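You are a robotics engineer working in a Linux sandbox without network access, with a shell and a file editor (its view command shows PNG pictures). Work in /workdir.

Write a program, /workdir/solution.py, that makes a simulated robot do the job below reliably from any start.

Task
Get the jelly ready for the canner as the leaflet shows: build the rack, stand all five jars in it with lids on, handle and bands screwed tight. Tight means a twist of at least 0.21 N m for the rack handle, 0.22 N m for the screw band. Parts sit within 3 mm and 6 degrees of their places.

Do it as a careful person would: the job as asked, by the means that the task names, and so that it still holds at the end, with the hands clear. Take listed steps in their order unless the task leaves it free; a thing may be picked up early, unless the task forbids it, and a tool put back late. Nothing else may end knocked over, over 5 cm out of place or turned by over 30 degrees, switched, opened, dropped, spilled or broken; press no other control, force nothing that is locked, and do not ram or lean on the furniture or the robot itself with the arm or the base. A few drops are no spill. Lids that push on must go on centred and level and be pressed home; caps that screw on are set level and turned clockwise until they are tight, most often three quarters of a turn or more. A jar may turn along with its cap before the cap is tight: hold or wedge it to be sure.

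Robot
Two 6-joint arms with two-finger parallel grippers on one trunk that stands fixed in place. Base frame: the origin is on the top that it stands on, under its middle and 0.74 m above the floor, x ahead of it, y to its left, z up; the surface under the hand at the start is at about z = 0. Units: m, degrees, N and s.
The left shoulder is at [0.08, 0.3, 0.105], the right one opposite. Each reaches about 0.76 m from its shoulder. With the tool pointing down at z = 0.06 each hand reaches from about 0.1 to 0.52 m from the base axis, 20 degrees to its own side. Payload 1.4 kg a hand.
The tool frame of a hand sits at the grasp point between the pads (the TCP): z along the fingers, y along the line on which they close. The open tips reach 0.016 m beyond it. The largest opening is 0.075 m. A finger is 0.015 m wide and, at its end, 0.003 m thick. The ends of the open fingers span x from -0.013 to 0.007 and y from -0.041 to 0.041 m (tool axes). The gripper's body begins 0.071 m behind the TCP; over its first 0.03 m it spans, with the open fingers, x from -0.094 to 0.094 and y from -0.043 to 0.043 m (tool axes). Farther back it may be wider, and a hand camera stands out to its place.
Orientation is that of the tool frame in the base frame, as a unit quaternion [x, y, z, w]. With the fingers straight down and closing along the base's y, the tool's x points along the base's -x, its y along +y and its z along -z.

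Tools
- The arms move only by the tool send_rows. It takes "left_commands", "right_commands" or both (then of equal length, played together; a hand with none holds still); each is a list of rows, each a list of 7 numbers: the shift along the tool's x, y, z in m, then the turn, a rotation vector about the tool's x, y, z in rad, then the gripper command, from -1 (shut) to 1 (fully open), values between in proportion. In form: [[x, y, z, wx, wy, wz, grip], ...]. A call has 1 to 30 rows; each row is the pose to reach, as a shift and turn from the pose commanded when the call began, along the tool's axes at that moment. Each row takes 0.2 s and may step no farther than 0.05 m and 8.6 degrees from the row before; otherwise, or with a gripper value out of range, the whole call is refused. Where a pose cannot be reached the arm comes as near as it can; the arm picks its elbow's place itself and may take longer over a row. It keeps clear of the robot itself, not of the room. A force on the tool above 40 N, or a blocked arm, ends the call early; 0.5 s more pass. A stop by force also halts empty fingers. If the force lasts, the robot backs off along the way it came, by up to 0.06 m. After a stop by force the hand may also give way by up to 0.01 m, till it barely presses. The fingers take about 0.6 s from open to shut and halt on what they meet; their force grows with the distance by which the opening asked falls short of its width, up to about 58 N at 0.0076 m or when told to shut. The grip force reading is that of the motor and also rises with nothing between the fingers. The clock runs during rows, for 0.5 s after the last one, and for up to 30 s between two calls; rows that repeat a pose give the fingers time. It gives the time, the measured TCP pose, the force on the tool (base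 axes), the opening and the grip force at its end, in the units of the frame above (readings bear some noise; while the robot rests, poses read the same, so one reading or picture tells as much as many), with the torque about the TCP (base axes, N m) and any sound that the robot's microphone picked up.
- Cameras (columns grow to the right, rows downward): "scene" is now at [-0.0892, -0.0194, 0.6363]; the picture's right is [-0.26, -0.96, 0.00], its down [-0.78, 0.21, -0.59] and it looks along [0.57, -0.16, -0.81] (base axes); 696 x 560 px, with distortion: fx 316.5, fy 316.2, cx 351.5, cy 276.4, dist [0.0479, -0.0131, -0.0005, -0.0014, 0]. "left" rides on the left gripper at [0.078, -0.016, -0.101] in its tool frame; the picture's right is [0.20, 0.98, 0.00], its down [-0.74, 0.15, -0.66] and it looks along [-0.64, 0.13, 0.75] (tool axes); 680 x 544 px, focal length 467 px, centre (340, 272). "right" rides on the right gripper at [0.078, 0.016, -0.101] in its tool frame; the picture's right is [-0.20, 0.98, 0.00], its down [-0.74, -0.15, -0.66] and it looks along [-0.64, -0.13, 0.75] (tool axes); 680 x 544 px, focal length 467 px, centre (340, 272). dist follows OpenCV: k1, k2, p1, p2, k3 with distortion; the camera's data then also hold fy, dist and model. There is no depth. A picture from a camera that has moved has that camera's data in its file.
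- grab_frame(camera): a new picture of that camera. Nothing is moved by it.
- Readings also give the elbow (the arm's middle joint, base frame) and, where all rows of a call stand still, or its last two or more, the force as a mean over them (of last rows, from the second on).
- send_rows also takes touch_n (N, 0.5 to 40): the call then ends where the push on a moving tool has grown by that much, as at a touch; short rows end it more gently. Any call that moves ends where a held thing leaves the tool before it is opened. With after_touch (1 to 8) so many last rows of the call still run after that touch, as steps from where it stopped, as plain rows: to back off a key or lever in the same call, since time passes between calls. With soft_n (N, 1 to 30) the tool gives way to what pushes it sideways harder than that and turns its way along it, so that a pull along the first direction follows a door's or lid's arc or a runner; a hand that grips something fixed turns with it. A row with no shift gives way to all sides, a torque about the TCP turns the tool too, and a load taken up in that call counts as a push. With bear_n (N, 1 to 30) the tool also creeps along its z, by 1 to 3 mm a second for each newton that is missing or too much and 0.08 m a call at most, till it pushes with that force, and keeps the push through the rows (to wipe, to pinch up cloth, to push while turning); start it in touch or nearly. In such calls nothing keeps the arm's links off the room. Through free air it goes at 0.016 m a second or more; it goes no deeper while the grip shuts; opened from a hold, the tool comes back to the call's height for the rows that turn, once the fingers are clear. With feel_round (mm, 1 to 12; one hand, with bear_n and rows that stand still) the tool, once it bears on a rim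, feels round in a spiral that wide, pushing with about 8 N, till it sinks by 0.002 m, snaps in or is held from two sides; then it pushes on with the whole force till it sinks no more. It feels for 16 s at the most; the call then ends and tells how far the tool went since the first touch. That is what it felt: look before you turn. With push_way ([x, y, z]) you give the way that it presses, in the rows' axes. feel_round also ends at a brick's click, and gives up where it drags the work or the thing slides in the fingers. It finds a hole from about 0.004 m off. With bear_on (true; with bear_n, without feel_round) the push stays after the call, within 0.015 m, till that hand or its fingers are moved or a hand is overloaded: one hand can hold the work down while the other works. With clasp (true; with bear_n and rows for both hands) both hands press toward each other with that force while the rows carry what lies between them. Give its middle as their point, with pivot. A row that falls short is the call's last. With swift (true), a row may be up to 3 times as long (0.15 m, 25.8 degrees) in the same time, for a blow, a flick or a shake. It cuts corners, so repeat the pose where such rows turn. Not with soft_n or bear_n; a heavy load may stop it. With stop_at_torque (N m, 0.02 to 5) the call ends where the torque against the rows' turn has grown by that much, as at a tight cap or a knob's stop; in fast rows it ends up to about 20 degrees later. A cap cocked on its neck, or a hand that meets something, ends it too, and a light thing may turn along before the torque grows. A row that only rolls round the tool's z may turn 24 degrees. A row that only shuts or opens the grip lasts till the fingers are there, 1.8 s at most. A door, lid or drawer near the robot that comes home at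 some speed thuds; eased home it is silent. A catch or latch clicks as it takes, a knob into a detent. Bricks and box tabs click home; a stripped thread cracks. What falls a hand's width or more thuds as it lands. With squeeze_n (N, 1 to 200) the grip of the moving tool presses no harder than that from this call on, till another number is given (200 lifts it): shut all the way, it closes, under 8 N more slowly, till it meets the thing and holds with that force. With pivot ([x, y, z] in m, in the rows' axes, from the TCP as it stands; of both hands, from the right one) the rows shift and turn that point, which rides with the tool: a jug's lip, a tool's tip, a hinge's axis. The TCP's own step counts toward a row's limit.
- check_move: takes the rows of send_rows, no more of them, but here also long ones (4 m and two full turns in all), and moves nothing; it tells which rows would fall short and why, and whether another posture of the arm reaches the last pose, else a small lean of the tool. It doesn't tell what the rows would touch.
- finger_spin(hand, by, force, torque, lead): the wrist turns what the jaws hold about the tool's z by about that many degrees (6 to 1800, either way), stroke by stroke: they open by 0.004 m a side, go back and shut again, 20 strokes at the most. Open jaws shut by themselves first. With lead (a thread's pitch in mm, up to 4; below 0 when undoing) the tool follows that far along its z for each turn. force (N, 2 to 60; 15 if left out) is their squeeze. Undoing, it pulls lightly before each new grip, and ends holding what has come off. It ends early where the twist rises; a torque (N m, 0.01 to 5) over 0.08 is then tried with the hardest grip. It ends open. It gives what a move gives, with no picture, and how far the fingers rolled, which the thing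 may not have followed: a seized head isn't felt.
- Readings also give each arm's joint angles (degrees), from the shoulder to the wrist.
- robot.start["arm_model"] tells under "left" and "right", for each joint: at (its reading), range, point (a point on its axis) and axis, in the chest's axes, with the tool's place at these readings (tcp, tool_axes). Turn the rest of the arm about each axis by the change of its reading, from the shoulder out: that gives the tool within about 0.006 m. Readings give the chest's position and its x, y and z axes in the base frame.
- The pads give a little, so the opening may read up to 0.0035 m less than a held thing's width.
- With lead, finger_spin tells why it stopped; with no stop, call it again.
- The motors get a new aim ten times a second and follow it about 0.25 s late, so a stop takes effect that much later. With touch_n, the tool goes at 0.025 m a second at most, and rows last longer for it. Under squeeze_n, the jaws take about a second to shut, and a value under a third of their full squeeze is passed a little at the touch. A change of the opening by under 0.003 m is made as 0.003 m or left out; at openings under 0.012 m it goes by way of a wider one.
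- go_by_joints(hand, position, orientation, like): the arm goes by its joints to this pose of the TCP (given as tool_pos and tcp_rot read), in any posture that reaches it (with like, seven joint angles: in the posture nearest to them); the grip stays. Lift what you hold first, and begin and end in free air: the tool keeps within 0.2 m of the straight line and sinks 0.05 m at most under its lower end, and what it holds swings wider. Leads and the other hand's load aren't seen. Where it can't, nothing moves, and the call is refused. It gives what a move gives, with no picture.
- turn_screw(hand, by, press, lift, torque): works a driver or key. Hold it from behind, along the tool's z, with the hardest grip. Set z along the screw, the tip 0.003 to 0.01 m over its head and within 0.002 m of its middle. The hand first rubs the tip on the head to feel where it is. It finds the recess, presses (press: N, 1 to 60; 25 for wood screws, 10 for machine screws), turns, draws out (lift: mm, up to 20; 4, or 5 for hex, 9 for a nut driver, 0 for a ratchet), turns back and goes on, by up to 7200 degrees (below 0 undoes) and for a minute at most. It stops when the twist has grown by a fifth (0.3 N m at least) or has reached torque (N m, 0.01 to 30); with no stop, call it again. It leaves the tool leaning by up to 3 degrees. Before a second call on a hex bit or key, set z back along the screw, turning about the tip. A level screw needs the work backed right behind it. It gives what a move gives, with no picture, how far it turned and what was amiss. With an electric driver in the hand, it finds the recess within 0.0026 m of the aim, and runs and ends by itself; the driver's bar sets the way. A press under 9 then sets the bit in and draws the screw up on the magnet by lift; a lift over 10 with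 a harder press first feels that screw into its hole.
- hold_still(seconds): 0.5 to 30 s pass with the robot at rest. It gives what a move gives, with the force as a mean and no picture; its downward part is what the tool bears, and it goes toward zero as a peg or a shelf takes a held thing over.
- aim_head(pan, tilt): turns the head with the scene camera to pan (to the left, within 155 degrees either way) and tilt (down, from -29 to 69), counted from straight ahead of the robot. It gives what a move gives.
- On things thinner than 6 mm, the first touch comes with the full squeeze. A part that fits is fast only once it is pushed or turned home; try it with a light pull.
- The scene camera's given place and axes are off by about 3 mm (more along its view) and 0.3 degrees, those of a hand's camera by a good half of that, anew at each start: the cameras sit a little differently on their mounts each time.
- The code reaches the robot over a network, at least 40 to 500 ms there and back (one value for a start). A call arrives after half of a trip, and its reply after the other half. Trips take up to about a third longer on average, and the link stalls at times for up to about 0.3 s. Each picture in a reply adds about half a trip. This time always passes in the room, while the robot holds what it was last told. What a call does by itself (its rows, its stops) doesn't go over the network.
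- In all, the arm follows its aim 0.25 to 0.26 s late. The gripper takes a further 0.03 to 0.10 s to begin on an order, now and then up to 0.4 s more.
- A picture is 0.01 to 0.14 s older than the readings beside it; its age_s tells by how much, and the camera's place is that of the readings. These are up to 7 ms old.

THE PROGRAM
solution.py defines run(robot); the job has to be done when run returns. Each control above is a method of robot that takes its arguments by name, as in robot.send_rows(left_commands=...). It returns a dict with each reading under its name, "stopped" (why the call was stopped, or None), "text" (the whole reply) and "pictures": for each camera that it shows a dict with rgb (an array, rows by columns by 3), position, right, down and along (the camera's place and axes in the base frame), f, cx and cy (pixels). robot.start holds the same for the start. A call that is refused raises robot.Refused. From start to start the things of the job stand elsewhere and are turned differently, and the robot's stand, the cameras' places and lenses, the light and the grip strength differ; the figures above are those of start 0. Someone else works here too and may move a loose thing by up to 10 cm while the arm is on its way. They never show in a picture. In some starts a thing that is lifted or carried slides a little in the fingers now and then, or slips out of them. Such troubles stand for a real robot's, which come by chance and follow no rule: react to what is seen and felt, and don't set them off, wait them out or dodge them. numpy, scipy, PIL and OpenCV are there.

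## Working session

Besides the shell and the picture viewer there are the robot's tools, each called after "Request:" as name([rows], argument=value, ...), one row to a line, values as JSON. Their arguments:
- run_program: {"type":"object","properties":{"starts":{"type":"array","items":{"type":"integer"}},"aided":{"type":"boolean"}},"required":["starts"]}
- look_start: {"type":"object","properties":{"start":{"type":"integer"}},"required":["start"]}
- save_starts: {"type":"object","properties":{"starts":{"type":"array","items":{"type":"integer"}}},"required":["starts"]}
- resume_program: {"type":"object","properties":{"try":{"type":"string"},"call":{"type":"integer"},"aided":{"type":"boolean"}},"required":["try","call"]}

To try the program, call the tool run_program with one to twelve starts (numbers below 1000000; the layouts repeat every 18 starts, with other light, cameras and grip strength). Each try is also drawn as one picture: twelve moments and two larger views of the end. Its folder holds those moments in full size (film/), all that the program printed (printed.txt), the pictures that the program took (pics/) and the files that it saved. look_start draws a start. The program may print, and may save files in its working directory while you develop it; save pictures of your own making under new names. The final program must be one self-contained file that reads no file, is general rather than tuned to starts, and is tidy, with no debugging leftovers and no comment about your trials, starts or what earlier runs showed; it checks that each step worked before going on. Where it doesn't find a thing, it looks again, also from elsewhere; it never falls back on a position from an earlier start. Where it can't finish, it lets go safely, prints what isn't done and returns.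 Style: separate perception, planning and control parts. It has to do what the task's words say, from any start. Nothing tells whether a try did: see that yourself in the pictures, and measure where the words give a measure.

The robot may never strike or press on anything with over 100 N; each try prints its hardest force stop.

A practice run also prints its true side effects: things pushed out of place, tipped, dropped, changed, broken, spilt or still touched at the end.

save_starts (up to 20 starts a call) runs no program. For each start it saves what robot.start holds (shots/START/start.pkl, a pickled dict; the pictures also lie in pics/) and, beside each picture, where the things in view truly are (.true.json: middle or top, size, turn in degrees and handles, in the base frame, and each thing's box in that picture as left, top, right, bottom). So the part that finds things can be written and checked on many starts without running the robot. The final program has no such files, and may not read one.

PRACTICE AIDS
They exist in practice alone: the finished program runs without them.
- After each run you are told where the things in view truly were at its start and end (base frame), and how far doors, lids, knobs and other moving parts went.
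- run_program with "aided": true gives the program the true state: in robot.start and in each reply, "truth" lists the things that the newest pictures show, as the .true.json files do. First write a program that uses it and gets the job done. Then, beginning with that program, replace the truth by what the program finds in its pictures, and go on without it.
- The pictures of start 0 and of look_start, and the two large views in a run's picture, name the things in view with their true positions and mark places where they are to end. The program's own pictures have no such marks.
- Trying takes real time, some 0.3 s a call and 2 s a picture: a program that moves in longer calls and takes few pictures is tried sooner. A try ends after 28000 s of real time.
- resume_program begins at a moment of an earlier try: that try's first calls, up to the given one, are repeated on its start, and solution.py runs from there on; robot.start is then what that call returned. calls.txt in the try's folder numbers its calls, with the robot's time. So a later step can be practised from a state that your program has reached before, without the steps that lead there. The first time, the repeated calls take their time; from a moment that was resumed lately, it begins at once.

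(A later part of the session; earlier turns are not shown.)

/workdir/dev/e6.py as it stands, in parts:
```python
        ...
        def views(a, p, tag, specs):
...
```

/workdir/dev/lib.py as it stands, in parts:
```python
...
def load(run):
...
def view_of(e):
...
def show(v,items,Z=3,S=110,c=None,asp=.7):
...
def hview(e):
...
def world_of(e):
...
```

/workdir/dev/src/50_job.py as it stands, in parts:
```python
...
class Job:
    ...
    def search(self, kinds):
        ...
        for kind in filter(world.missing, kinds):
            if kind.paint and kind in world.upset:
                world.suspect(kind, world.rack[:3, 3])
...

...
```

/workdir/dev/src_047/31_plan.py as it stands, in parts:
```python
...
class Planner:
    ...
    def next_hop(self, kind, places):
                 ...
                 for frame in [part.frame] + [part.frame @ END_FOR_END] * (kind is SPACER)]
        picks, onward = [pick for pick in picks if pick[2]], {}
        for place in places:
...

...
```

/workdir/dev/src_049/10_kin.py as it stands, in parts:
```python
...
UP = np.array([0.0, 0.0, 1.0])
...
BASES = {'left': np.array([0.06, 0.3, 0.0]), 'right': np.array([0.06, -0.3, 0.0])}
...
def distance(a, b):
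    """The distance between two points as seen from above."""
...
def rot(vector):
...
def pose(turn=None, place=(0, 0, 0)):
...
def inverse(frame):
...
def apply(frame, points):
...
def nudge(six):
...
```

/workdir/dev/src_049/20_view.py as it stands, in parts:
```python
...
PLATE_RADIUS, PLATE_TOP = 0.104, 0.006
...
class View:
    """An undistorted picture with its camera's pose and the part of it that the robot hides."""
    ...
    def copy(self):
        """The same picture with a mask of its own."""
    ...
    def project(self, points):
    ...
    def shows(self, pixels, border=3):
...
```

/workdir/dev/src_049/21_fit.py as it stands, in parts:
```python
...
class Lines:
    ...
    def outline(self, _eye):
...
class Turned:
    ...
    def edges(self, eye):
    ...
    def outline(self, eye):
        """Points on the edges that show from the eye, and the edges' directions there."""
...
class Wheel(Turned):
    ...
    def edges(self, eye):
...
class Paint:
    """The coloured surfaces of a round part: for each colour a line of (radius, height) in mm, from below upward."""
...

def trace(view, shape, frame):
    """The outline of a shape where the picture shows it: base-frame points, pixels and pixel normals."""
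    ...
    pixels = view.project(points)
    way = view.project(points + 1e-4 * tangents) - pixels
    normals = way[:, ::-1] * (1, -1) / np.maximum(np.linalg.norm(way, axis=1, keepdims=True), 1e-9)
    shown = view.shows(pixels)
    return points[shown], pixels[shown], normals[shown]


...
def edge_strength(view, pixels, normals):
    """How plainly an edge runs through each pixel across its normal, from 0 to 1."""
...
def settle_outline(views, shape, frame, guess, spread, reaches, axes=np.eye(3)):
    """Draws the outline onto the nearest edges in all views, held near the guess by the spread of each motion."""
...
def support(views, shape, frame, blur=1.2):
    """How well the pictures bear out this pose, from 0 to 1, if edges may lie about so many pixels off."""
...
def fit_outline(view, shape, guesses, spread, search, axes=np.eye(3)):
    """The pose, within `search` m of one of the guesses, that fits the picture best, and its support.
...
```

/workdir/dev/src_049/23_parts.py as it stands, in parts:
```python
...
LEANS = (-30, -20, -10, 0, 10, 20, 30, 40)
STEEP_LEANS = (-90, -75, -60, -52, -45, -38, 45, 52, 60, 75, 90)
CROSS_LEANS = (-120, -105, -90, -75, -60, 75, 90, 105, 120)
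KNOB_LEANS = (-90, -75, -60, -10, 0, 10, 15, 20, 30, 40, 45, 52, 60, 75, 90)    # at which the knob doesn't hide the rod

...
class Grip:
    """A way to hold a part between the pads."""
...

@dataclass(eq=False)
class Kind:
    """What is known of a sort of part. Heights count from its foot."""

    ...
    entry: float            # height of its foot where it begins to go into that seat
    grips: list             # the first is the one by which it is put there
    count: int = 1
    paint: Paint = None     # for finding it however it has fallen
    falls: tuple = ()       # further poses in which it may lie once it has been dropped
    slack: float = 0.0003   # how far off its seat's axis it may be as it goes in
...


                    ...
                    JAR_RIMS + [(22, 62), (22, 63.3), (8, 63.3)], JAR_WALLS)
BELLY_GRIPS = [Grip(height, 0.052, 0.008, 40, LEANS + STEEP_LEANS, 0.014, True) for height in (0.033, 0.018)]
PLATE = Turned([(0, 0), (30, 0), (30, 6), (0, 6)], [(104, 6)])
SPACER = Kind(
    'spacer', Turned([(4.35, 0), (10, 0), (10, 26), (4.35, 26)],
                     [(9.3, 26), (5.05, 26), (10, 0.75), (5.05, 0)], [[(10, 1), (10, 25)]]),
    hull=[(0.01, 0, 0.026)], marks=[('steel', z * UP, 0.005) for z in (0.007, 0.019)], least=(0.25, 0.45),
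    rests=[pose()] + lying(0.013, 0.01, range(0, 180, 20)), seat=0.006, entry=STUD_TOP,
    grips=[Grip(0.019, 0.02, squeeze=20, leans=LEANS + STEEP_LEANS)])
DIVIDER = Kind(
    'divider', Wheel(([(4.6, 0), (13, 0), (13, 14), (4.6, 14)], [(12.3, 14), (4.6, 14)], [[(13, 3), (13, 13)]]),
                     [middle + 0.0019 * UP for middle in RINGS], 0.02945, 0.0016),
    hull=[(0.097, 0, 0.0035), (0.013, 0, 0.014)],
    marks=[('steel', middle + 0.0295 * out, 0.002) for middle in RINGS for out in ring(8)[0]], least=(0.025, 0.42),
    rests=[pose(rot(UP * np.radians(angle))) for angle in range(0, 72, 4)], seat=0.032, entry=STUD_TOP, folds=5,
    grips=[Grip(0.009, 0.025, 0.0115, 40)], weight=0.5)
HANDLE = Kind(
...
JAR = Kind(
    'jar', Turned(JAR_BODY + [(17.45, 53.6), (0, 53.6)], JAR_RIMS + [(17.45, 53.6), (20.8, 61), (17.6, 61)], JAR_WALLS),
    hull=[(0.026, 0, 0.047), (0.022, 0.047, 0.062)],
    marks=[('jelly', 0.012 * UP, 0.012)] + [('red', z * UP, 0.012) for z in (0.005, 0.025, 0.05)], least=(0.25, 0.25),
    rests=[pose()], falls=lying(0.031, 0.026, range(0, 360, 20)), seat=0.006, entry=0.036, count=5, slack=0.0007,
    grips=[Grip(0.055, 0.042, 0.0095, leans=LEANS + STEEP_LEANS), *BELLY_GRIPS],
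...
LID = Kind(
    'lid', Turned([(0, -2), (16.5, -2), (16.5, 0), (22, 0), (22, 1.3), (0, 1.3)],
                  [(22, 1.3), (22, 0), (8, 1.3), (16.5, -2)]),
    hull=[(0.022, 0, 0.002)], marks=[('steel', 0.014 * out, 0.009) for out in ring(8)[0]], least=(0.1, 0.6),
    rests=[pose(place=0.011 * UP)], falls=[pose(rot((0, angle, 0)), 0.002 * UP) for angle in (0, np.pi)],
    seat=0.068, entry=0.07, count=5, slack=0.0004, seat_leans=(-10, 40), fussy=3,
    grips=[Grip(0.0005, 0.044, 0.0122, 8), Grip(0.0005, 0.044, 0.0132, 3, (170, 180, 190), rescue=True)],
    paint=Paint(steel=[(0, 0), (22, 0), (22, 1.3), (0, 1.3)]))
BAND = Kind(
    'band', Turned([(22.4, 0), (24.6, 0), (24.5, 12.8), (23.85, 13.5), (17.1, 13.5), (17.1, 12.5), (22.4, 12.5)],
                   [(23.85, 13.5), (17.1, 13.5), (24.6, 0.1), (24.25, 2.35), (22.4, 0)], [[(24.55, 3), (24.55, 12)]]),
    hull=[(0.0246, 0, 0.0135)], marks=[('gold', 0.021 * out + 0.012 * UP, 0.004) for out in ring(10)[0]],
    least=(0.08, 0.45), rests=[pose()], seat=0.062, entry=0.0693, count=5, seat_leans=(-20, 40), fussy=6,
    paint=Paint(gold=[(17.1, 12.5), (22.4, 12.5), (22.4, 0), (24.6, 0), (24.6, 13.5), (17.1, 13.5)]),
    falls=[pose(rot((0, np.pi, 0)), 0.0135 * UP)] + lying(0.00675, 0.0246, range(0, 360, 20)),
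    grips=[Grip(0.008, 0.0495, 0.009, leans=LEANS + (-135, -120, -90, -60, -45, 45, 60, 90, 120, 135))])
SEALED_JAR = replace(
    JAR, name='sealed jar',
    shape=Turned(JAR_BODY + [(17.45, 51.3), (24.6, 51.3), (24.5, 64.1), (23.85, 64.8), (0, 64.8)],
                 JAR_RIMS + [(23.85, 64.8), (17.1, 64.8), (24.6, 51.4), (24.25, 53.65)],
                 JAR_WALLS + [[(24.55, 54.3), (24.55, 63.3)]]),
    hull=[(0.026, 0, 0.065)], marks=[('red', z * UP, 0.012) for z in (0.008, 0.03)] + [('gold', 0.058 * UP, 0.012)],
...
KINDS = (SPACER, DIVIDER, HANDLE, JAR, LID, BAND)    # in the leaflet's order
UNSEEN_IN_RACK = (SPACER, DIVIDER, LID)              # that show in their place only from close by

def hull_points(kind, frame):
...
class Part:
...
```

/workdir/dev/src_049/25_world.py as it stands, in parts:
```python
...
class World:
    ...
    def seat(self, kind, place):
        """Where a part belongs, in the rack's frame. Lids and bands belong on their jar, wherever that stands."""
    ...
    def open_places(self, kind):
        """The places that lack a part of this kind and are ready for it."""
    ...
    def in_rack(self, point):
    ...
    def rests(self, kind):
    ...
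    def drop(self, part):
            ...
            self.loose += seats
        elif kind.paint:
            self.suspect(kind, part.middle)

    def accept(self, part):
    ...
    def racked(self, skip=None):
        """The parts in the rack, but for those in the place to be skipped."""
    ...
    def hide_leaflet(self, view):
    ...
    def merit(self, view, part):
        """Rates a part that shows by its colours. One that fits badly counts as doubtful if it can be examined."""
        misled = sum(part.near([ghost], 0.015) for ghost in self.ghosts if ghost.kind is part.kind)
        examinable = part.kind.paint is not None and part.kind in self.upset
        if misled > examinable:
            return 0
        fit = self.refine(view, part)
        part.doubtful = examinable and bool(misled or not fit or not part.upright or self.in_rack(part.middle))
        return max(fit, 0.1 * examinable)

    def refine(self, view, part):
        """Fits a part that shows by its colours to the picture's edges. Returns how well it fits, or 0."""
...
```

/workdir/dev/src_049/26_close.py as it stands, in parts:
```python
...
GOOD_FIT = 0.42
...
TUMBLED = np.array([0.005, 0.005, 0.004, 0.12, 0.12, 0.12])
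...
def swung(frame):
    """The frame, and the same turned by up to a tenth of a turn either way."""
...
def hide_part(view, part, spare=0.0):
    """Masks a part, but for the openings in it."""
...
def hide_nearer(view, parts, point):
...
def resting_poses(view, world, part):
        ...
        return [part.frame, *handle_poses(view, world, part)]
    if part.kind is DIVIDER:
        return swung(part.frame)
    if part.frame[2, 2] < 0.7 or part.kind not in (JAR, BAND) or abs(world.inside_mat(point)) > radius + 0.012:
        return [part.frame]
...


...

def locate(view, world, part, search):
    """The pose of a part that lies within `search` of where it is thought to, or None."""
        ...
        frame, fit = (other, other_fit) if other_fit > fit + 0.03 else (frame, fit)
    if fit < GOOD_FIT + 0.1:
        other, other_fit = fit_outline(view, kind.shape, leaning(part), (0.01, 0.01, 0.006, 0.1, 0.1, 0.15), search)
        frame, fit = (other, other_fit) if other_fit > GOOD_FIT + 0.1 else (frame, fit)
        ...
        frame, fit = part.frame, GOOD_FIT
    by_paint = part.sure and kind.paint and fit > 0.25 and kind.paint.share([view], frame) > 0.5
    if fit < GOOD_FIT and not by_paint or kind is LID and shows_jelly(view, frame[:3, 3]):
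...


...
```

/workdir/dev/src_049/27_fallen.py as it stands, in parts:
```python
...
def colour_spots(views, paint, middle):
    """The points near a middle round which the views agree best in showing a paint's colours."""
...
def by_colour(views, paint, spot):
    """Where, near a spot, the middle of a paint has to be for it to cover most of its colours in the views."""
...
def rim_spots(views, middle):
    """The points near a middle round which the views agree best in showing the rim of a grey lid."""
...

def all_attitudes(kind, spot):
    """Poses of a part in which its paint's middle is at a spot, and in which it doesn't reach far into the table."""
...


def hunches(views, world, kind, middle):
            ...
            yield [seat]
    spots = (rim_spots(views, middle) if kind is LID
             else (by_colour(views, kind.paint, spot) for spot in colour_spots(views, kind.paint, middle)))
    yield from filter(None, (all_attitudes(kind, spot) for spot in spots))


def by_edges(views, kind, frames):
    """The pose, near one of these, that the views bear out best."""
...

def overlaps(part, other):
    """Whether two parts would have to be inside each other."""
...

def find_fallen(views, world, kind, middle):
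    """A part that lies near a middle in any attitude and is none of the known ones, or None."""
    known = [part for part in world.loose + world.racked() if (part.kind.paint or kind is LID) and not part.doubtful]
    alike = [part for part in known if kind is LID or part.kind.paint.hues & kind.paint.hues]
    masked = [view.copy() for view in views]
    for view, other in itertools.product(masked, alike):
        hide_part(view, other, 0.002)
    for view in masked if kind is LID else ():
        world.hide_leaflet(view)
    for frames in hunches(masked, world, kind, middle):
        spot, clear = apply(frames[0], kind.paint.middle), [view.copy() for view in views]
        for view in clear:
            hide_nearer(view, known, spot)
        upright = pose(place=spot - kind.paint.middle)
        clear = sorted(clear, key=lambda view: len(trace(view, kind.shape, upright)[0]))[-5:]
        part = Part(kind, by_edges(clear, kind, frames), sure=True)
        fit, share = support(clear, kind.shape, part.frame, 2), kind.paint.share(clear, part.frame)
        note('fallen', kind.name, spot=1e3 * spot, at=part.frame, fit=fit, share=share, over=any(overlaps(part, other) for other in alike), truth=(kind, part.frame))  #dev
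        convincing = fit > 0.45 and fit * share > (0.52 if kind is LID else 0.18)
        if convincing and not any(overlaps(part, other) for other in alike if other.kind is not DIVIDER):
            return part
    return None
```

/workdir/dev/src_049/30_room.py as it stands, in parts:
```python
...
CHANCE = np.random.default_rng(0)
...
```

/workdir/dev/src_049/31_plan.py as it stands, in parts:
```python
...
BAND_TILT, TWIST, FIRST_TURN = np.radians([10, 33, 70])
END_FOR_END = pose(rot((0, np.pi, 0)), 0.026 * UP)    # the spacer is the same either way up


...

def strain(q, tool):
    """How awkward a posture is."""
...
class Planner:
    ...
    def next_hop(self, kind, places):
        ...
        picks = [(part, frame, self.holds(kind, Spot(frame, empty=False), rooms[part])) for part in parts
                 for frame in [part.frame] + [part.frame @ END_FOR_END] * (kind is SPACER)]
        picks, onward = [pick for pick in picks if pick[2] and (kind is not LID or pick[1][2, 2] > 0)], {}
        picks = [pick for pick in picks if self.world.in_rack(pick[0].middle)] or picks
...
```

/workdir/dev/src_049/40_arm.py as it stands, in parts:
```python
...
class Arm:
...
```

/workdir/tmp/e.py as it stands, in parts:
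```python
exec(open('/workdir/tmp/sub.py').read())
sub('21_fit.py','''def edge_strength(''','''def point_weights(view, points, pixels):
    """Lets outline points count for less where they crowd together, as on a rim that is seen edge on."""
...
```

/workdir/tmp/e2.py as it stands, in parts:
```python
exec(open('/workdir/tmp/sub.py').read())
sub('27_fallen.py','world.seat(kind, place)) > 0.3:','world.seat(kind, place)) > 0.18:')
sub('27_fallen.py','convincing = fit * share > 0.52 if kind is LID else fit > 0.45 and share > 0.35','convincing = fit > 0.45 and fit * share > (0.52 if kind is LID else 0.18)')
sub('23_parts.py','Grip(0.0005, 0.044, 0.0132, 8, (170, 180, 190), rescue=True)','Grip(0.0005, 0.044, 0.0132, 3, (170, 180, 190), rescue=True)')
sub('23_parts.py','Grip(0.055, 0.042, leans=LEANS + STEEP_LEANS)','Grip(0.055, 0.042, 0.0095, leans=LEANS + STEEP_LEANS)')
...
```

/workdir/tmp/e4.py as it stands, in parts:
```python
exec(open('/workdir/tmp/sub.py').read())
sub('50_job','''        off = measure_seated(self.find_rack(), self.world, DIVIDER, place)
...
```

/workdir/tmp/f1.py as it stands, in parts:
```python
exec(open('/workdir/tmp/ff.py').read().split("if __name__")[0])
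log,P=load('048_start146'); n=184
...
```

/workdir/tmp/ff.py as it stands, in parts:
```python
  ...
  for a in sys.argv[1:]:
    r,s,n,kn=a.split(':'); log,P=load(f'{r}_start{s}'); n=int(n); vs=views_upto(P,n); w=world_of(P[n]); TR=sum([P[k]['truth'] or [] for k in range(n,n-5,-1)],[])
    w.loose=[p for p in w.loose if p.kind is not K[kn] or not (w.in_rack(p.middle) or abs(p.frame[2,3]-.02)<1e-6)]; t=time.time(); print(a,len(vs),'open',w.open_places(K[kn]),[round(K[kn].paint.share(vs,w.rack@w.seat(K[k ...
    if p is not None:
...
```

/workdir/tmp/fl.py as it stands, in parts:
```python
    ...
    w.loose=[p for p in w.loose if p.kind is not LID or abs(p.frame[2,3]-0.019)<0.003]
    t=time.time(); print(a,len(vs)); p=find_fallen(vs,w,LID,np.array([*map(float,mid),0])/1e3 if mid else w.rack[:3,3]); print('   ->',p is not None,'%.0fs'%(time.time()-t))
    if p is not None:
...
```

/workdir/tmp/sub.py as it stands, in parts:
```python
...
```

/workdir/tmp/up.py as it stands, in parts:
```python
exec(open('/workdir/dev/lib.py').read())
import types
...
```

```bash
cd /workdir; python3 - <<'E'
exec(open('tmp/sub.py').read())
F='27_fallen.py'
sub(F,'def all_attitudes','''def edge_poses(views, kind, middle):
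    """The poses near a middle in which a part, at rest on something flat, lies on most edges in the views."""
    across = np.arange(-0.12, 0.12, 0.002)
    grid = np.stack(np.meshgrid(across, across, (0, PLATE_TOP + 0.001)), -1)
    votes = np.zeros((len(kind.rests), *grid.shape[:3]))
    for view in map(View.copy, views):
        view.slopes = cv2.GaussianBlur(view.slopes, (0, 0), 1.5)
        for vote, frame in zip(votes, (shifted(rest, middle) for rest in kind.rests)):
            points, tangents = kind.shape.outline(apply(inverse(frame), view.eye))
            thin = slice(None, None, len(points) // 60 + 1)
            points, tangents = apply(frame, points[thin]), tangents[thin] @ frame[:3, :3].T
            pixels = view.project(grid.reshape(-1, 1, 3) + points)
            strengths = edge_strength(view, pixels, pixel_normals(view, points, tangents)) * view.shows(pixels)
            vote += strengths.mean(1).reshape(vote.shape)
    peaks = np.argwhere(votes == maximum_filter(votes, (99, 7, 7, 3)))
    note('edges', votes=np.sort(votes[tuple(peaks.T)])[::-1][:6])  #dev
    return [shifted(kind.rests[k], middle + grid[i, j, level])
            for k, i, j, level in peaks[np.argsort(-votes[tuple(peaks.T)])[:4]]]


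def all_attitudes''')
sub('21_fit.py','''def trace(view, shape, frame):''','''def pixel_normals(view, points, tangents):
    way = view.project(points + 1e-4 * tangents) - view.project(points)
    return way[:, ::-1] * (1, -1) / np.maximum(np.linalg.norm(way, axis=1, keepdims=True), 1e-9)


def trace(view, shape, frame):''')
sub('21_fit.py','''    way = view.project(points + 1e-4 * tangents) - pixels
    normals = way[:, ::-1] * (1, -1) / np.maximum(np.linalg.norm(way, axis=1, keepdims=True), 1e-9)
    shown = view.shows(pixels)
    return points[shown], pixels[shown], normals[shown]''','''    shown = view.shows(pixels)
    return points[shown], pixels[shown], pixel_normals(view, points, tangents)[shown]''')
E
cat > tmp/ep.py <<'E'
exec(open('/workdir/dev/lib.py').read())
import time
def note(*a,**k): print(a,k)
def seeing(P,ks,pt,side):
    out=[]
    for k in ks:
        e=P[k]
        if e['cam']==side and e['state'][side]['width']>0.07:
            v=hview(e)[0]
            if v.shows(v.project(pt[None]),10)[0] and all(np.linalg.norm(v.eye-o.eye)>0.03 for _,o in out): out.append((k,v))
    return out
for run,kind,pt,mid in (('049_start160',SPACER,(.384,.127,.016),(.35,.125,0)),('049_start165',DIVIDER,(.423,.044,.01),(.422,.039,0))):
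    log,P=load(run); pt=np.array(pt); kv=seeing(P,range(22 if kind is SPACER else 35,len(P)),pt,'left'); print([k for k,_ in kv]); vs=[v for _,v in kv][:5]
    t=time.time(); fs=edge_poses(vs,kind,np.array(mid)); print(time.time()-t)
    for f in fs:
        g=f
        for reaches in ((6,5,4),(4,3,3)): g=settle_outline(vs,kind.shape,g,g,TUMBLED,reaches)
        print((Part(kind,f).middle*1e3).round(),(Part(kind,g).middle*1e3).round(),round(g[2,2],2),support(vs,kind.shape,g,2))
    grid([show(v,[(kind.shape,fs[0])],2 if kind is SPACER else 1,100 if kind is SPACER else 200) for v in vs],3,'o_'+kind.name)
E
python3 tmp/ep.py
```

```text
[22, 76]
('edges',) {'votes': array([1.21 , 0.648, 0.613, 0.52 , 0.491, 0.464])}
1.9617702960968018
[388. 127.  17.] [390. 127.  15.] 0.05 0.8537411639690324
[386. 149.  10.] [386. 150.   9.] -0.0 0.4025911250178321
[368. 129.  13.] [370. 128.  10.] 1.0 0.43046564878384974
[418. 141.  10.] [416. 140.  13.] -0.06 0.37945381194336064
[65, 68, 168, 169]
('edges',) {'votes': array([2.069, 1.095, 1.073, 1.045, 1.033, 1.03 ])}
7.513890504837036
[422.  41.  14.] [421.  42.  16.] 1.0 0.7401565336373425
[384.  45.  14.] [383.  45.  14.] 1.0 0.41242961264026906
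[404.  -1.  14.] [403.   1.  14.] 1.0 0.36369376366942907
[468.   9.   7.] [467.   8.   6.] 1.0 0.3487848979433774
```

```bash
cd /workdir; python3 - <<'E'
exec(open('tmp/sub.py').read())
F='23_parts.py'
sub(F,"""    grips: list             # the first is the one by which it is put there
    count: int = 1
    paint: Paint = None     # for finding it however it has fallen
""","""    grips: list             # the first is the one by which it is put there
    paint: Paint            # for finding it however it has fallen
    count: int = 1
""")
sub(F,"""    grips=[Grip(0.019, 0.02, squeeze=20, leans=LEANS + STEEP_LEANS)])""",
"""    grips=[Grip(0.019, 0.02, squeeze=20, leans=LEANS + STEEP_LEANS)],
    paint=Paint(steel=[(4.35, 0), (10, 0), (10, 26), (4.35, 26)]))""")
sub(F,"""    grips=[Grip(0.009, 0.025, 0.0115, 40)], weight=0.5)""","""    grips=[Grip(0.009, 0.025, 0.0115, 40)], weight=0.5, paint=Paint(steel=[(13, 0), (13, 14), (4.6, 14)]))""")
sub(F,"""KNOB_LEANS = (""","""UNDER_LEANS = (140, 155, 170, 180, 190, 205, 220)    # for what lies upside down
KNOB_LEANS = (""")
sub(F,"""BELLY_GRIPS = [Grip(height, 0.052, 0.008, 40, LEANS + STEEP_LEANS, 0.014, True) for height in (0.033, 0.018)]""",
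"""BELLY_GRIPS = [Grip(height, 0.052, 0.008, 40, leans, 0.014, True)
               for height, leans in ((0.033, LEANS + STEEP_LEANS), (0.018, LEANS + STEEP_LEANS + UNDER_LEANS))]""")
sub(F,"Grip(0.0005, 0.044, 0.0132, 3, (170, 180, 190), rescue=True)]","Grip(0.0005, 0.044, 0.0132, 3, UNDER_LEANS, rescue=True)]")
sub(F,"""    grips=[Grip(0.008, 0.0495, 0.009, leans=LEANS + (-135, -120, -90, -60, -45, 45, 60, 90, 120, 135))])""",
"""    grips=[Grip(0.008, 0.0495, 0.009, leans=LEANS + (-120, -90, -60, -45, 45, 60, 90, 120)),
           Grip(0.0055, 0.0495, 0.009, leans=UNDER_LEANS, rescue=True)])""")
sub(F,"""UNSEEN_IN_RACK = (SPACER, DIVIDER, LID)              # that show in their place only from close by""",
"""GREY = (SPACER, DIVIDER, LID)                        # like the plate, so that on it they show only from close by""")
for f in ('25_world.py',): sub(f,'UNSEEN_IN_RACK','GREY',0)
sub(F,"""@dataclass(eq=False)
class Part:""",'''def end_for_end(kind, frame, share=1.0):
    """The pose of a part that is turned over about the point at half that share of its height."""
    return frame @ pose(rot((0, np.pi, 0)), share * kind.hull[-1][2] * UP)


@dataclass(eq=False)
class Part:''')
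sub('31_plan.py',"END_FOR_END = pose(rot((0, np.pi, 0)), 0.026 * UP)    # the spacer is the same either way up\n","")
sub('31_plan.py',"[part.frame] + [part.frame @ END_FOR_END] * (kind is SPACER)]","[part.frame] + [end_for_end(kind, part.frame)] * (kind is SPACER) if not overturned(kind, frame)]")
sub('31_plan.py',"picks, onward = [pick for pick in picks if pick[2] and (kind is not LID or pick[1][2, 2] > 0)], {}","picks, onward = [pick for pick in picks if pick[2]], {}")
sub('31_plan.py','def strain(q, tool):','''def overturned(kind, frame):
    """Whether a part lies so far upside down that it has to go from hand to hand to be righted."""
    return frame[2, 2] < (0 if kind is LID else -0.7)


def strain(q, tool):''')

F='25_world.py'
sub(F,"        elif kind.paint:\n            self.suspect","        else:\n            self.suspect")
sub(F,"""        examinable = part.kind.paint is not None and part.kind in self.upset
        if misled > examinable:
            return 0
        fit = self.refine(view, part)
        part.doubtful = examinable and bool(misled or not fit or not part.upright or self.in_rack(part.middle))
        return max(fit, 0.1 * examinable)""","""        upset = part.kind in self.upset
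        if misled > upset:
            return 0
        fit = self.refine(view, part)
        toppled = not part.upright and part.kind is not SPACER
        part.doubtful = upset and bool(misled or not fit or toppled or self.in_rack(part.middle))
        return max(fit, 0.1 * upset)""")
sub(F,"One that fits badly counts as doubtful if it can be examined.","One that may have fallen counts as doubtful if it fits badly.")
sub('50_job.py',"if kind.paint and kind in world.upset:","if kind in world.upset:")

F='26_close.py'
sub(F,"""    if part.kind is DIVIDER:
        return swung(part.frame)
""","""    if part.kind is DIVIDER:
        return swung(part.frame) + swung(shifted(part.frame, PLATE_TOP * UP)) * (DIVIDER in world.upset)
""")
sub(F,"""    if fit < GOOD_FIT + 0.1:
        other""","""    if kind.falls and kind is not LID and kind in world.upset and fit < 0.6:
        other, other_fit = fit_outline(view, kind.shape, look_alikes(kind, frame), spread, search)
        frame, fit = (other, other_fit) if other_fit > fit + 0.08 else (frame, fit)
    if fit < GOOD_FIT + 0.1:
        other""")
sub(F,"def locate(view, world, part, search):",'''def look_alikes(kind, frame):
    """Poses the other way round in which a part looks much the same."""
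    return [end_for_end(kind, frame, share) for share in (1, 0.7)]


def locate(view, world, part, search):''')
sub(F,"by_paint = part.sure and kind.paint and fit > 0.25 and kind.paint.share([view], frame) > 0.5","by_paint = part.sure and kind not in (SPACER, DIVIDER) and fit > 0.25 and kind.paint.share([view], frame) > 0.5")

F='27_fallen.py'
sub(F,"""    spots = (rim_spots(views, middle) if kind is LID
             else (by_colour(views, kind.paint, spot) for spot in colour_spots(views, kind.paint, middle)))
    yield from filter(None, (all_attitudes(kind, spot) for spot in spots))
""","""    if kind in (SPACER, DIVIDER):
        yield from ([frame] for frame in edge_poses(views, kind, middle))
    else:
        spots = (rim_spots(views, middle) if kind is LID
                 else (by_colour(views, kind.paint, spot) for spot in colour_spots(views, kind.paint, middle)))
        yield from filter(None, (all_attitudes(kind, spot) for spot in spots))
""")
between(F,'def by_edges','def overlaps','''def credit(views, kind, frame, blur=1.5):
    """How well the views bear out a pose by edges and colours. One that reaches into the table counts for less."""
    sunk = max(-0.004 - hull_points(kind, frame)[:, 2].min(), 0)
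    return support(views, kind.shape, frame, blur) + 0.3 * kind.paint.share(views, frame) - 10 * sunk


def by_edges(views, kind, frames):
    """The pose, near one of these, that the views bear out best."""
    for keep, reaches in ((20, (9, 6)), (8, (6, 5, 4)), (3, (5, 4, 3)), (1, (4, 3, 3))):
        frames = [settle_outline(views, kind.shape, frame, frame, TUMBLED, reaches) for frame in frames]
        frames = sorted(frames, key=lambda frame: -credit(views, kind, frame, reaches[-1] / 2))[:keep]
        middle = pose(place=kind.shape.middle)
        frames += [frame @ middle @ nudge(CHANCE.normal(0, 0.6 * TUMBLED)) @ inverse(middle)
                   for frame in frames for _ in range(50 // keep)]
    return frames[0]


def either_way(views, kind, frame):
    """This pose or one the other way round, whichever the views bear out better."""
    others = [by_edges(views, kind, look_alikes(kind, frame))] if kind.falls else []
    return max([frame] + others, key=lambda frame: credit(views, kind, frame))


''')
between(F,'def find_fallen',None,'''def find_fallen(views, world, kind, middle):
    """A part that lies near a middle in any attitude and is none of the known ones, or None."""
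    known = [part for part in world.loose + world.racked()
             if not part.doubtful and (kind in GREY or part.kind not in (SPACER, DIVIDER))]
    alike = [part for part in known if kind in GREY or part.kind.paint.hues & kind.paint.hues]
    masked = [view.copy() for view in views]
    for view, other in itertools.product(masked, alike):
        hide_part(view, other, 0.002)
    for view in masked if kind in GREY else ():
        world.hide_leaflet(view)
    for frames in hunches(masked, world, kind, middle):
        spot, clear = apply(frames[0], kind.paint.middle), [view.copy() for view in views]
        if any(distance(spot, base) < 0.075 and spot[2] > 0.02 for base in BASES.values()):
            continue
        for view in clear:
            hide_nearer(view, known, spot)
        upright = pose(place=spot - kind.paint.middle)
        clear = sorted(clear, key=lambda view: len(trace(view, kind.shape, upright)[0]))[-5:]
        part = Part(kind, either_way(clear, kind, by_edges(clear, kind, frames)), sure=True)
        fit, share = support(clear, kind.shape, part.frame, 2), kind.paint.share(clear, part.frame)
        note('fallen', kind.name, spot=1e3 * spot, at=part.frame, fit=fit, share=share, over=any(overlaps(part, other) for other in alike), truth=(kind, part.frame))  #dev
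        convincing = fit > 0.45 and fit * share > (0.52 if kind in GREY else 0.18)
        if convincing and not any(overlaps(part, other) for other in alike if other.kind is not DIVIDER):
            return part
    return None


''')
E
grep -n "UNSEEN_IN_RACK\|END_FOR_END\|\.paint" dev/src/*.py | grep -v 27_fallen
cat > tmp/ep2.py <<'E'
exec(open('/workdir/tmp/ep.py').read().split("for run,kind")[0])
def note(*a,**k):
    if a[0]=='fallen': print('  ',(Part(k['truth'][0],k['at']).middle*1e3).round(),'t%.0f'%np.degrees(np.arccos(k['at'][2,2])),'%.2f %.2f'%(k['fit'],k['share']),k['over'])
for run,kind,ks,mid in (('049_start160',SPACER,[22,76,75,72],(.35,.125,0)),('049_start165',DIVIDER,[65,68,168,169],(.422,.039,0)),('049_start165',SPACER,[65,68,168,169],(.42,.1,0)),('049_start162',JAR,range(71,79),(.321,-.11,0)),('049_start167',BAND,range(323,330),(.50,.22,0)),('049_start167',BAND,range(190,197),(.424,.171,0))):
    log,P=load(run); ks=[k for k in ks if P[k]['cam']==P[list(ks)[-1]]['cam']]; vs=[hview(P[k])[0] for k in ks]; w=world_of(P[ks[-1]]); w.loose=[p for p in w.loose if p.kind is not kind or distance(p.middle,np.array(mid))>.05]
    wood=np.median([view_of(e).wood for e in [e for e in P[1:] if e['cam']==P[ks[-1]]['cam']][:5]],0)
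    for v in vs: v.wood=wood
    t=time.time(); print(run,kind.name,ks); p=find_fallen(vs,w,kind,np.array(mid)); print('  ->',p is not None,'%.0fs'%(time.time()-t))
E
python3 tmp/ep2.py
```

```text
dev/src/25_world.py:273:            fits = [(frame, fit * (0.4 + kind.paint.share([view], frame))) for frame, fit in fits]
dev/src/26_close.py:111:    by_paint = part.sure and kind not in (SPACER, DIVIDER) and fit > 0.25 and kind.paint.share([view], frame) > 0.5
049_start160 spacer [22, 76, 75, 72]
   [389. 127.  15.] t91 0.86 0.96 False
  -> True 5s
049_start165 divider [65, 68, 168, 169]
   [421.  42.  16.] t1 0.74 0.89 False
  -> True 11s
049_start165 spacer [65, 68, 168, 169]
   [399.  32.   9.] t98 0.56 0.35 False
   [431.  70.  10.] t77 0.57 0.34 False
   [397.  66.  14.] t88 0.49 0.22 False
   [446.  41.   9.] t91 0.63 0.56 False
  -> False 10s
049_start162 jar [71, 72, 73, 74, 75, 76, 77, 78]
   [ 316. -129.   37.] t158 0.50 0.76 False
  -> True 8s
049_start167 band [323, 324, 325, 326, 327, 328, 329]
   [508. 222.   8.] t179 0.83 0.28 False
  -> True 13s
049_start167 band [190, 191, 192, 193, 194, 195, 196]
   [508. 221.   7.] t179 0.81 0.29 False
  -> True 9s
```

```bash
cd /workdir; cat > tmp/ep3.py <<'E'
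exec(open('/workdir/tmp/ep.py').read().split("for run,kind")[0])
def note(*a,**k): pass
log,P=load('049_start162'); ks=range(72,79); vs=[hview(P[k])[0] for k in ks]; w=world_of(P[78])
print([P[k]['cam'] for k in ks]); wood=np.median([view_of(e).wood for e in [e for e in P[1:] if e['cam']==P[78]['cam']][:5]],0)
for v in vs: v.wood=wood
T=[t for t in P[78]['truth'] if 'jelly' in t['name'] and t['tilt']>10][0]; c=np.array(T['centre']); print(c,T['tilt'],T['yaw'])
best=[]
for az in range(0,360,30):
    R=rot(UP*np.radians(az))@rot((0,np.radians(42),0)); F=pose(R,c-R@(0.031*UP))
    for reaches in ((9,6),(6,5,4),(4,3,3)): F=settle_outline(vs,JAR.shape,F,F,TUMBLED,reaches)
    best.append((credit(vs,JAR,F),support(vs,JAR.shape,F,2),az,F))
best.sort(key=first,reverse=True)
for b in best[:3]: print(b[:3],Part(JAR,b[3]).middle,b[3][:3,2])
F=best[0][3]; print('paint mid',apply(F,JAR.paint.middle))
for s in colour_spots(vs,JAR.paint,np.array((.321,-.11,0))): print(s,by_colour(vs,JAR.paint,s))
grid([show(v,[(JAR.shape,F)],2,100) for v in vs[:6]],3,'o')
E
python3 tmp/ep3.py
```

```text
['right', 'right', 'right', 'right', 'right', 'right', 'right']
[ 0.31  -0.136  0.053] 42 -112.0
(np.float64(0.8147623054790725), 0.6523118370070303, 240) [ 0.311 -0.134  0.054] [-0.285 -0.604  0.744]
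(np.float64(0.6443477693890788), 0.49024983379699355, 270) [ 0.31  -0.135  0.053] [-0.053 -0.674  0.737]
(np.float64(0.5961260574702238), 0.42663370346506574, 210) [ 0.312 -0.135  0.052] [-0.548 -0.361  0.755]
paint mid [ 0.311 -0.133  0.053]
[ 0.315 -0.124  0.042] [ 0.316 -0.125  0.045]
[ 0.455 -0.016  0.054] [ 0.455 -0.016  0.054]
```

View /workdir/tmp/o.png

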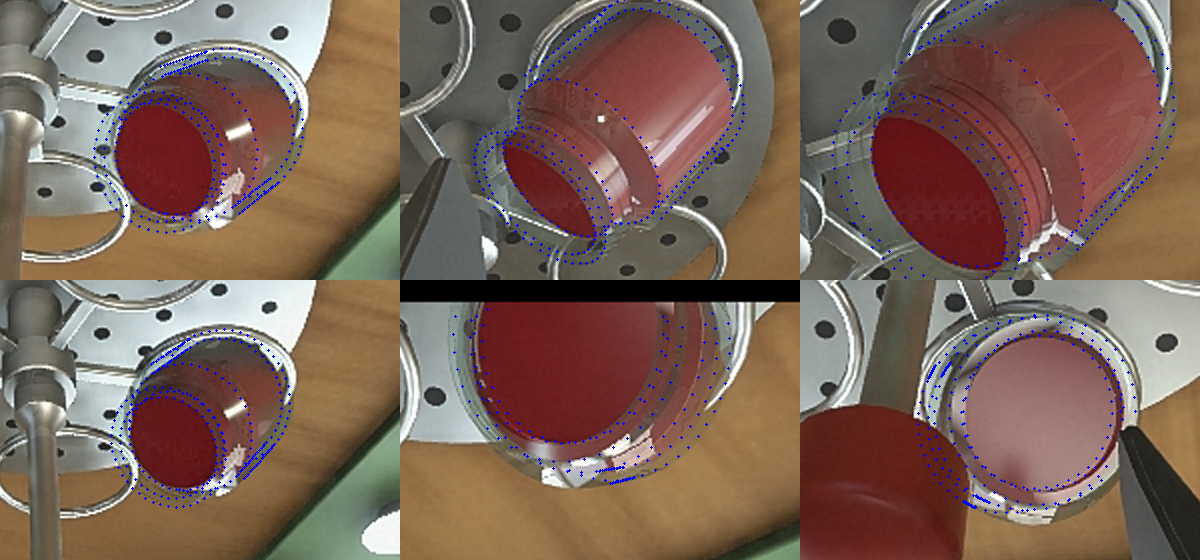

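```bash
cd /workdir; python3 - <<'E'
exec(open('tmp/sub.py').read())
F='27_fallen.py'
between(F,'def edge_poses','def all_attitudes','''def edge_votes(views, shape, frames, shifts):
    """For each pose and each shift of it, how much of a shape's outline lies on or near edges in the views."""
    votes = np.zeros((len(frames), *shifts.shape[:-1]))
    for view in map(View.copy, views):
        view.slopes = cv2.GaussianBlur(view.slopes, (0, 0), 1.5)
        for vote, frame in zip(votes, frames):
            points, tangents = shape.outline(apply(inverse(frame), view.eye))
            thin = slice(None, None, len(points) // 60 + 1)
            points, tangents = apply(frame, points[thin]), tangents[thin] @ frame[:3, :3].T
            pixels = view.project(shifts.reshape(-1, 1, 3) + points)
            strengths = edge_strength(view, pixels, pixel_normals(view, points, tangents)) * view.shows(pixels)
            vote += strengths.mean(1).reshape(vote.shape)
    return votes


def resting_near(views, kind, middle):
    """The poses near a middle in which a part, at rest on something flat, lies on most edges."""
    across, frames = np.arange(-0.12, 0.12, 0.002), [shifted(rest, middle) for rest in kind.rests]
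    shifts = np.stack(np.meshgrid(across, across, (0, PLATE_TOP + 0.001)), -1)
    votes = edge_votes(views, kind.shape, frames, shifts)
    peaks = np.argwhere(votes == maximum_filter(votes, (len(frames) * 2, 7, 7, 3)))
    return [shifted(frames[k], shifts[i, j, level]) for k, i, j, level in peaks[np.argsort(-votes[tuple(peaks.T)])[:4]]]


def best_shifted(views, kind, frames):
    """The best of these poses, each moved by up to 16 mm to where it lies on most edges."""
    shifts = np.mgrid[-5:6, -5:6, -5:6].reshape(3, -1).T * 0.003
    shifts = shifts[np.linalg.norm(shifts, axis=1) < 0.016]
    votes = edge_votes(views, kind.shape, frames, shifts)
    return [shifted(frames[k], shifts[votes[k].argmax()]) for k in np.argsort(-votes.max(1))[:30]]


''')
sub(F,"edge_poses(views, kind, middle))","resting_near(views, kind, middle))")
sub(F,"        part = Part(kind, either_way(","        if kind in (JAR, SEALED_JAR, BAND) and len(frames) > 1:\n            frames = best_shifted(clear, kind, frames) + frames * bool(int(os.environ.get('BOTH', 0)))\n        part = Part(kind, either_way(")
E
python3 - <<'E'
import re
s=open('/workdir/tmp/ff.py').read()
s=s.replace("    r,s,n,kn=a.split(':');","    r,s,n,kn,*xy=a.split(':');").replace("K[kn],w.rack[:3,3]); print","K[kn],np.array([*map(float,xy),0])/1e3 if xy else w.rack[:3,3]); print")
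s=s.replace("(w.in_rack(p.middle) or abs(p.frame[2,3]-.02)<1e-6)","(w.in_rack(p.middle) or abs(p.frame[2,3]-.02)<1e-6 or xy and distance(p.middle,np.array([*map(float,xy),0])/1e3)<.04)")
s=s.replace("print(a,len(vs),'open',w.open_places(K[kn]),[round(K[kn].paint.share(vs,w.rack@w.seat(K[kn],p)),2) for p in w.open_places(K[kn])] if kn in ('jar','sea') else '');","print(a,len(vs));")
open('/workdir/tmp/ff.py','w').write(s)
E
(python3 tmp/ff.py 049:162:78:jar:321:-110 048:146:184:sea 048:146:220:sea 047:129:248:sea 047:129:263:sea 047:130:274:sea 047:130:287:sea 049:167:329:ban:500:220 > tmp/a.txt &
python3 tmp/ff.py 047:134:405:sea 046:130:337:sea 046:134:277:sea 046:135:76:jar 049:166:528:sea 049:166:538:sea 049:168:337:sea 049:167:196:ban:424:171 > tmp/b.txt; wait); cat tmp/a.txt tmp/b.txt
```

```text
049:162:78:jar:321:-110 7
   spot [ 313. -125.   36.] mid [ 319. -126.   33.] t158 fit 0.38 share 0.75  [[-9.0, -10.0, 20.0, 42]]
   spot [ 313. -130.   49.] mid [ 310. -134.   54.] t42 fit 0.72 share 0.82  [[-0.0, -2.0, -1.0, 42]]
   -> True 28s
048:146:184:sea 7
   spot [351. -63.  39.] mid [352. -60.  39.] t1 fit 0.77 share 0.49  [[1.0, -0.0, -2.0, 0]]
   -> True 9s
048:146:220:sea 7
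   spot [351. -63.  39.] mid [353. -59.  39.] t1 fit 0.74 share 0.41  [[0.0, -1.0, -2.0, 0]]
   -> True 9s
047:129:248:sea 7
   spot [439. 182.  39.] mid [438. 181.  40.] t0 fit 0.79 share 0.46  [[-2.0, 3.0, -3.0, 0]]
   -> True 9s
047:129:263:sea 7
   spot [256. 111.  24.] mid [257. 114.  26.] t90 fit 0.78 share 0.79  [[-1.0, 0.0, 0.0, 90]]
   -> True 19s
047:130:274:sea 7
   spot [ 370. -183.   39.] mid [ 370. -183.   40.] t1 fit 0.78 share 0.51  [[-2.0, -3.0, -3.0, 0]]
   -> True 10s
047:130:287:sea 6
   spot [ 205. -157.   25.] mid [ 204. -157.   25.] t89 fit 0.65 share 0.80  [[-1.0, -2.0, 1.0, 90]]
   -> True 20s
049:167:329:ban:500:220 7
   spot [507. 221.  13.] mid [508. 222.   8.] t179 fit 0.83 share 0.28  [[0.0, 2.0, -1.0, 180]]
   -> True 13s
047:134:405:sea 7
   spot [361. 193.  39.] mid [365. 193.  39.] t1 fit 0.72 share 0.55  [[-3.0, 3.0, -2.0, 0]]
   -> True 9s
046:130:337:sea 7
   spot [238. -96.  33.] mid [ 241. -101.   36.] t11 fit 0.77 share 0.63  [[-2.0, -1.0, -1.0, 11]]
   -> True 22s
046:134:277:sea 6
   spot [308. 136.  21.] mid [301. 142.  27.] t92 fit 0.67 share 0.64  [[-3.0, 3.0, -1.0, 90]]
   -> True 17s
046:135:76:jar 6
   spot [ 460. -119.   34.] mid [ 462. -118.   33.] t1 fit 0.70 share 0.92  [[-2.0, -1.0, -2.0, 0]]
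   -> True 21s
049:166:528:sea 7
   spot [ 298. -147.   39.] mid [ 302. -147.   41.] t158 fit 0.46 share 0.46  [[1.0, -5.0, 12.0, 37]]
   -> True 11s
049:166:538:sea 7
   spot [ 298. -147.   39.] mid [ 301. -149.   46.] t160 fit 0.49 share 0.35  [[0.0, -1.0, 7.0, 23]]
   spot [ 304. -149.   53.] mid [ 304. -150.   55.] t22 fit 0.71 share 0.69  [[-3.0, 0.0, -2.0, 23]]
   -> True 34s
049:168:337:sea 7
   spot [ 330. -191.   39.] mid [ 326. -188.   51.] t18 fit 0.53 share 0.38  [[-6.0, -5.0, 2.0, 23]]
   -> True 10s
049:167:196:ban:424:171 7
   spot [504. 223.   8.] mid [507. 222.   8.] t180 fit 0.82 share 0.30  [[1.0, 2.0, -1.0, 180]]
   -> True 12s
```

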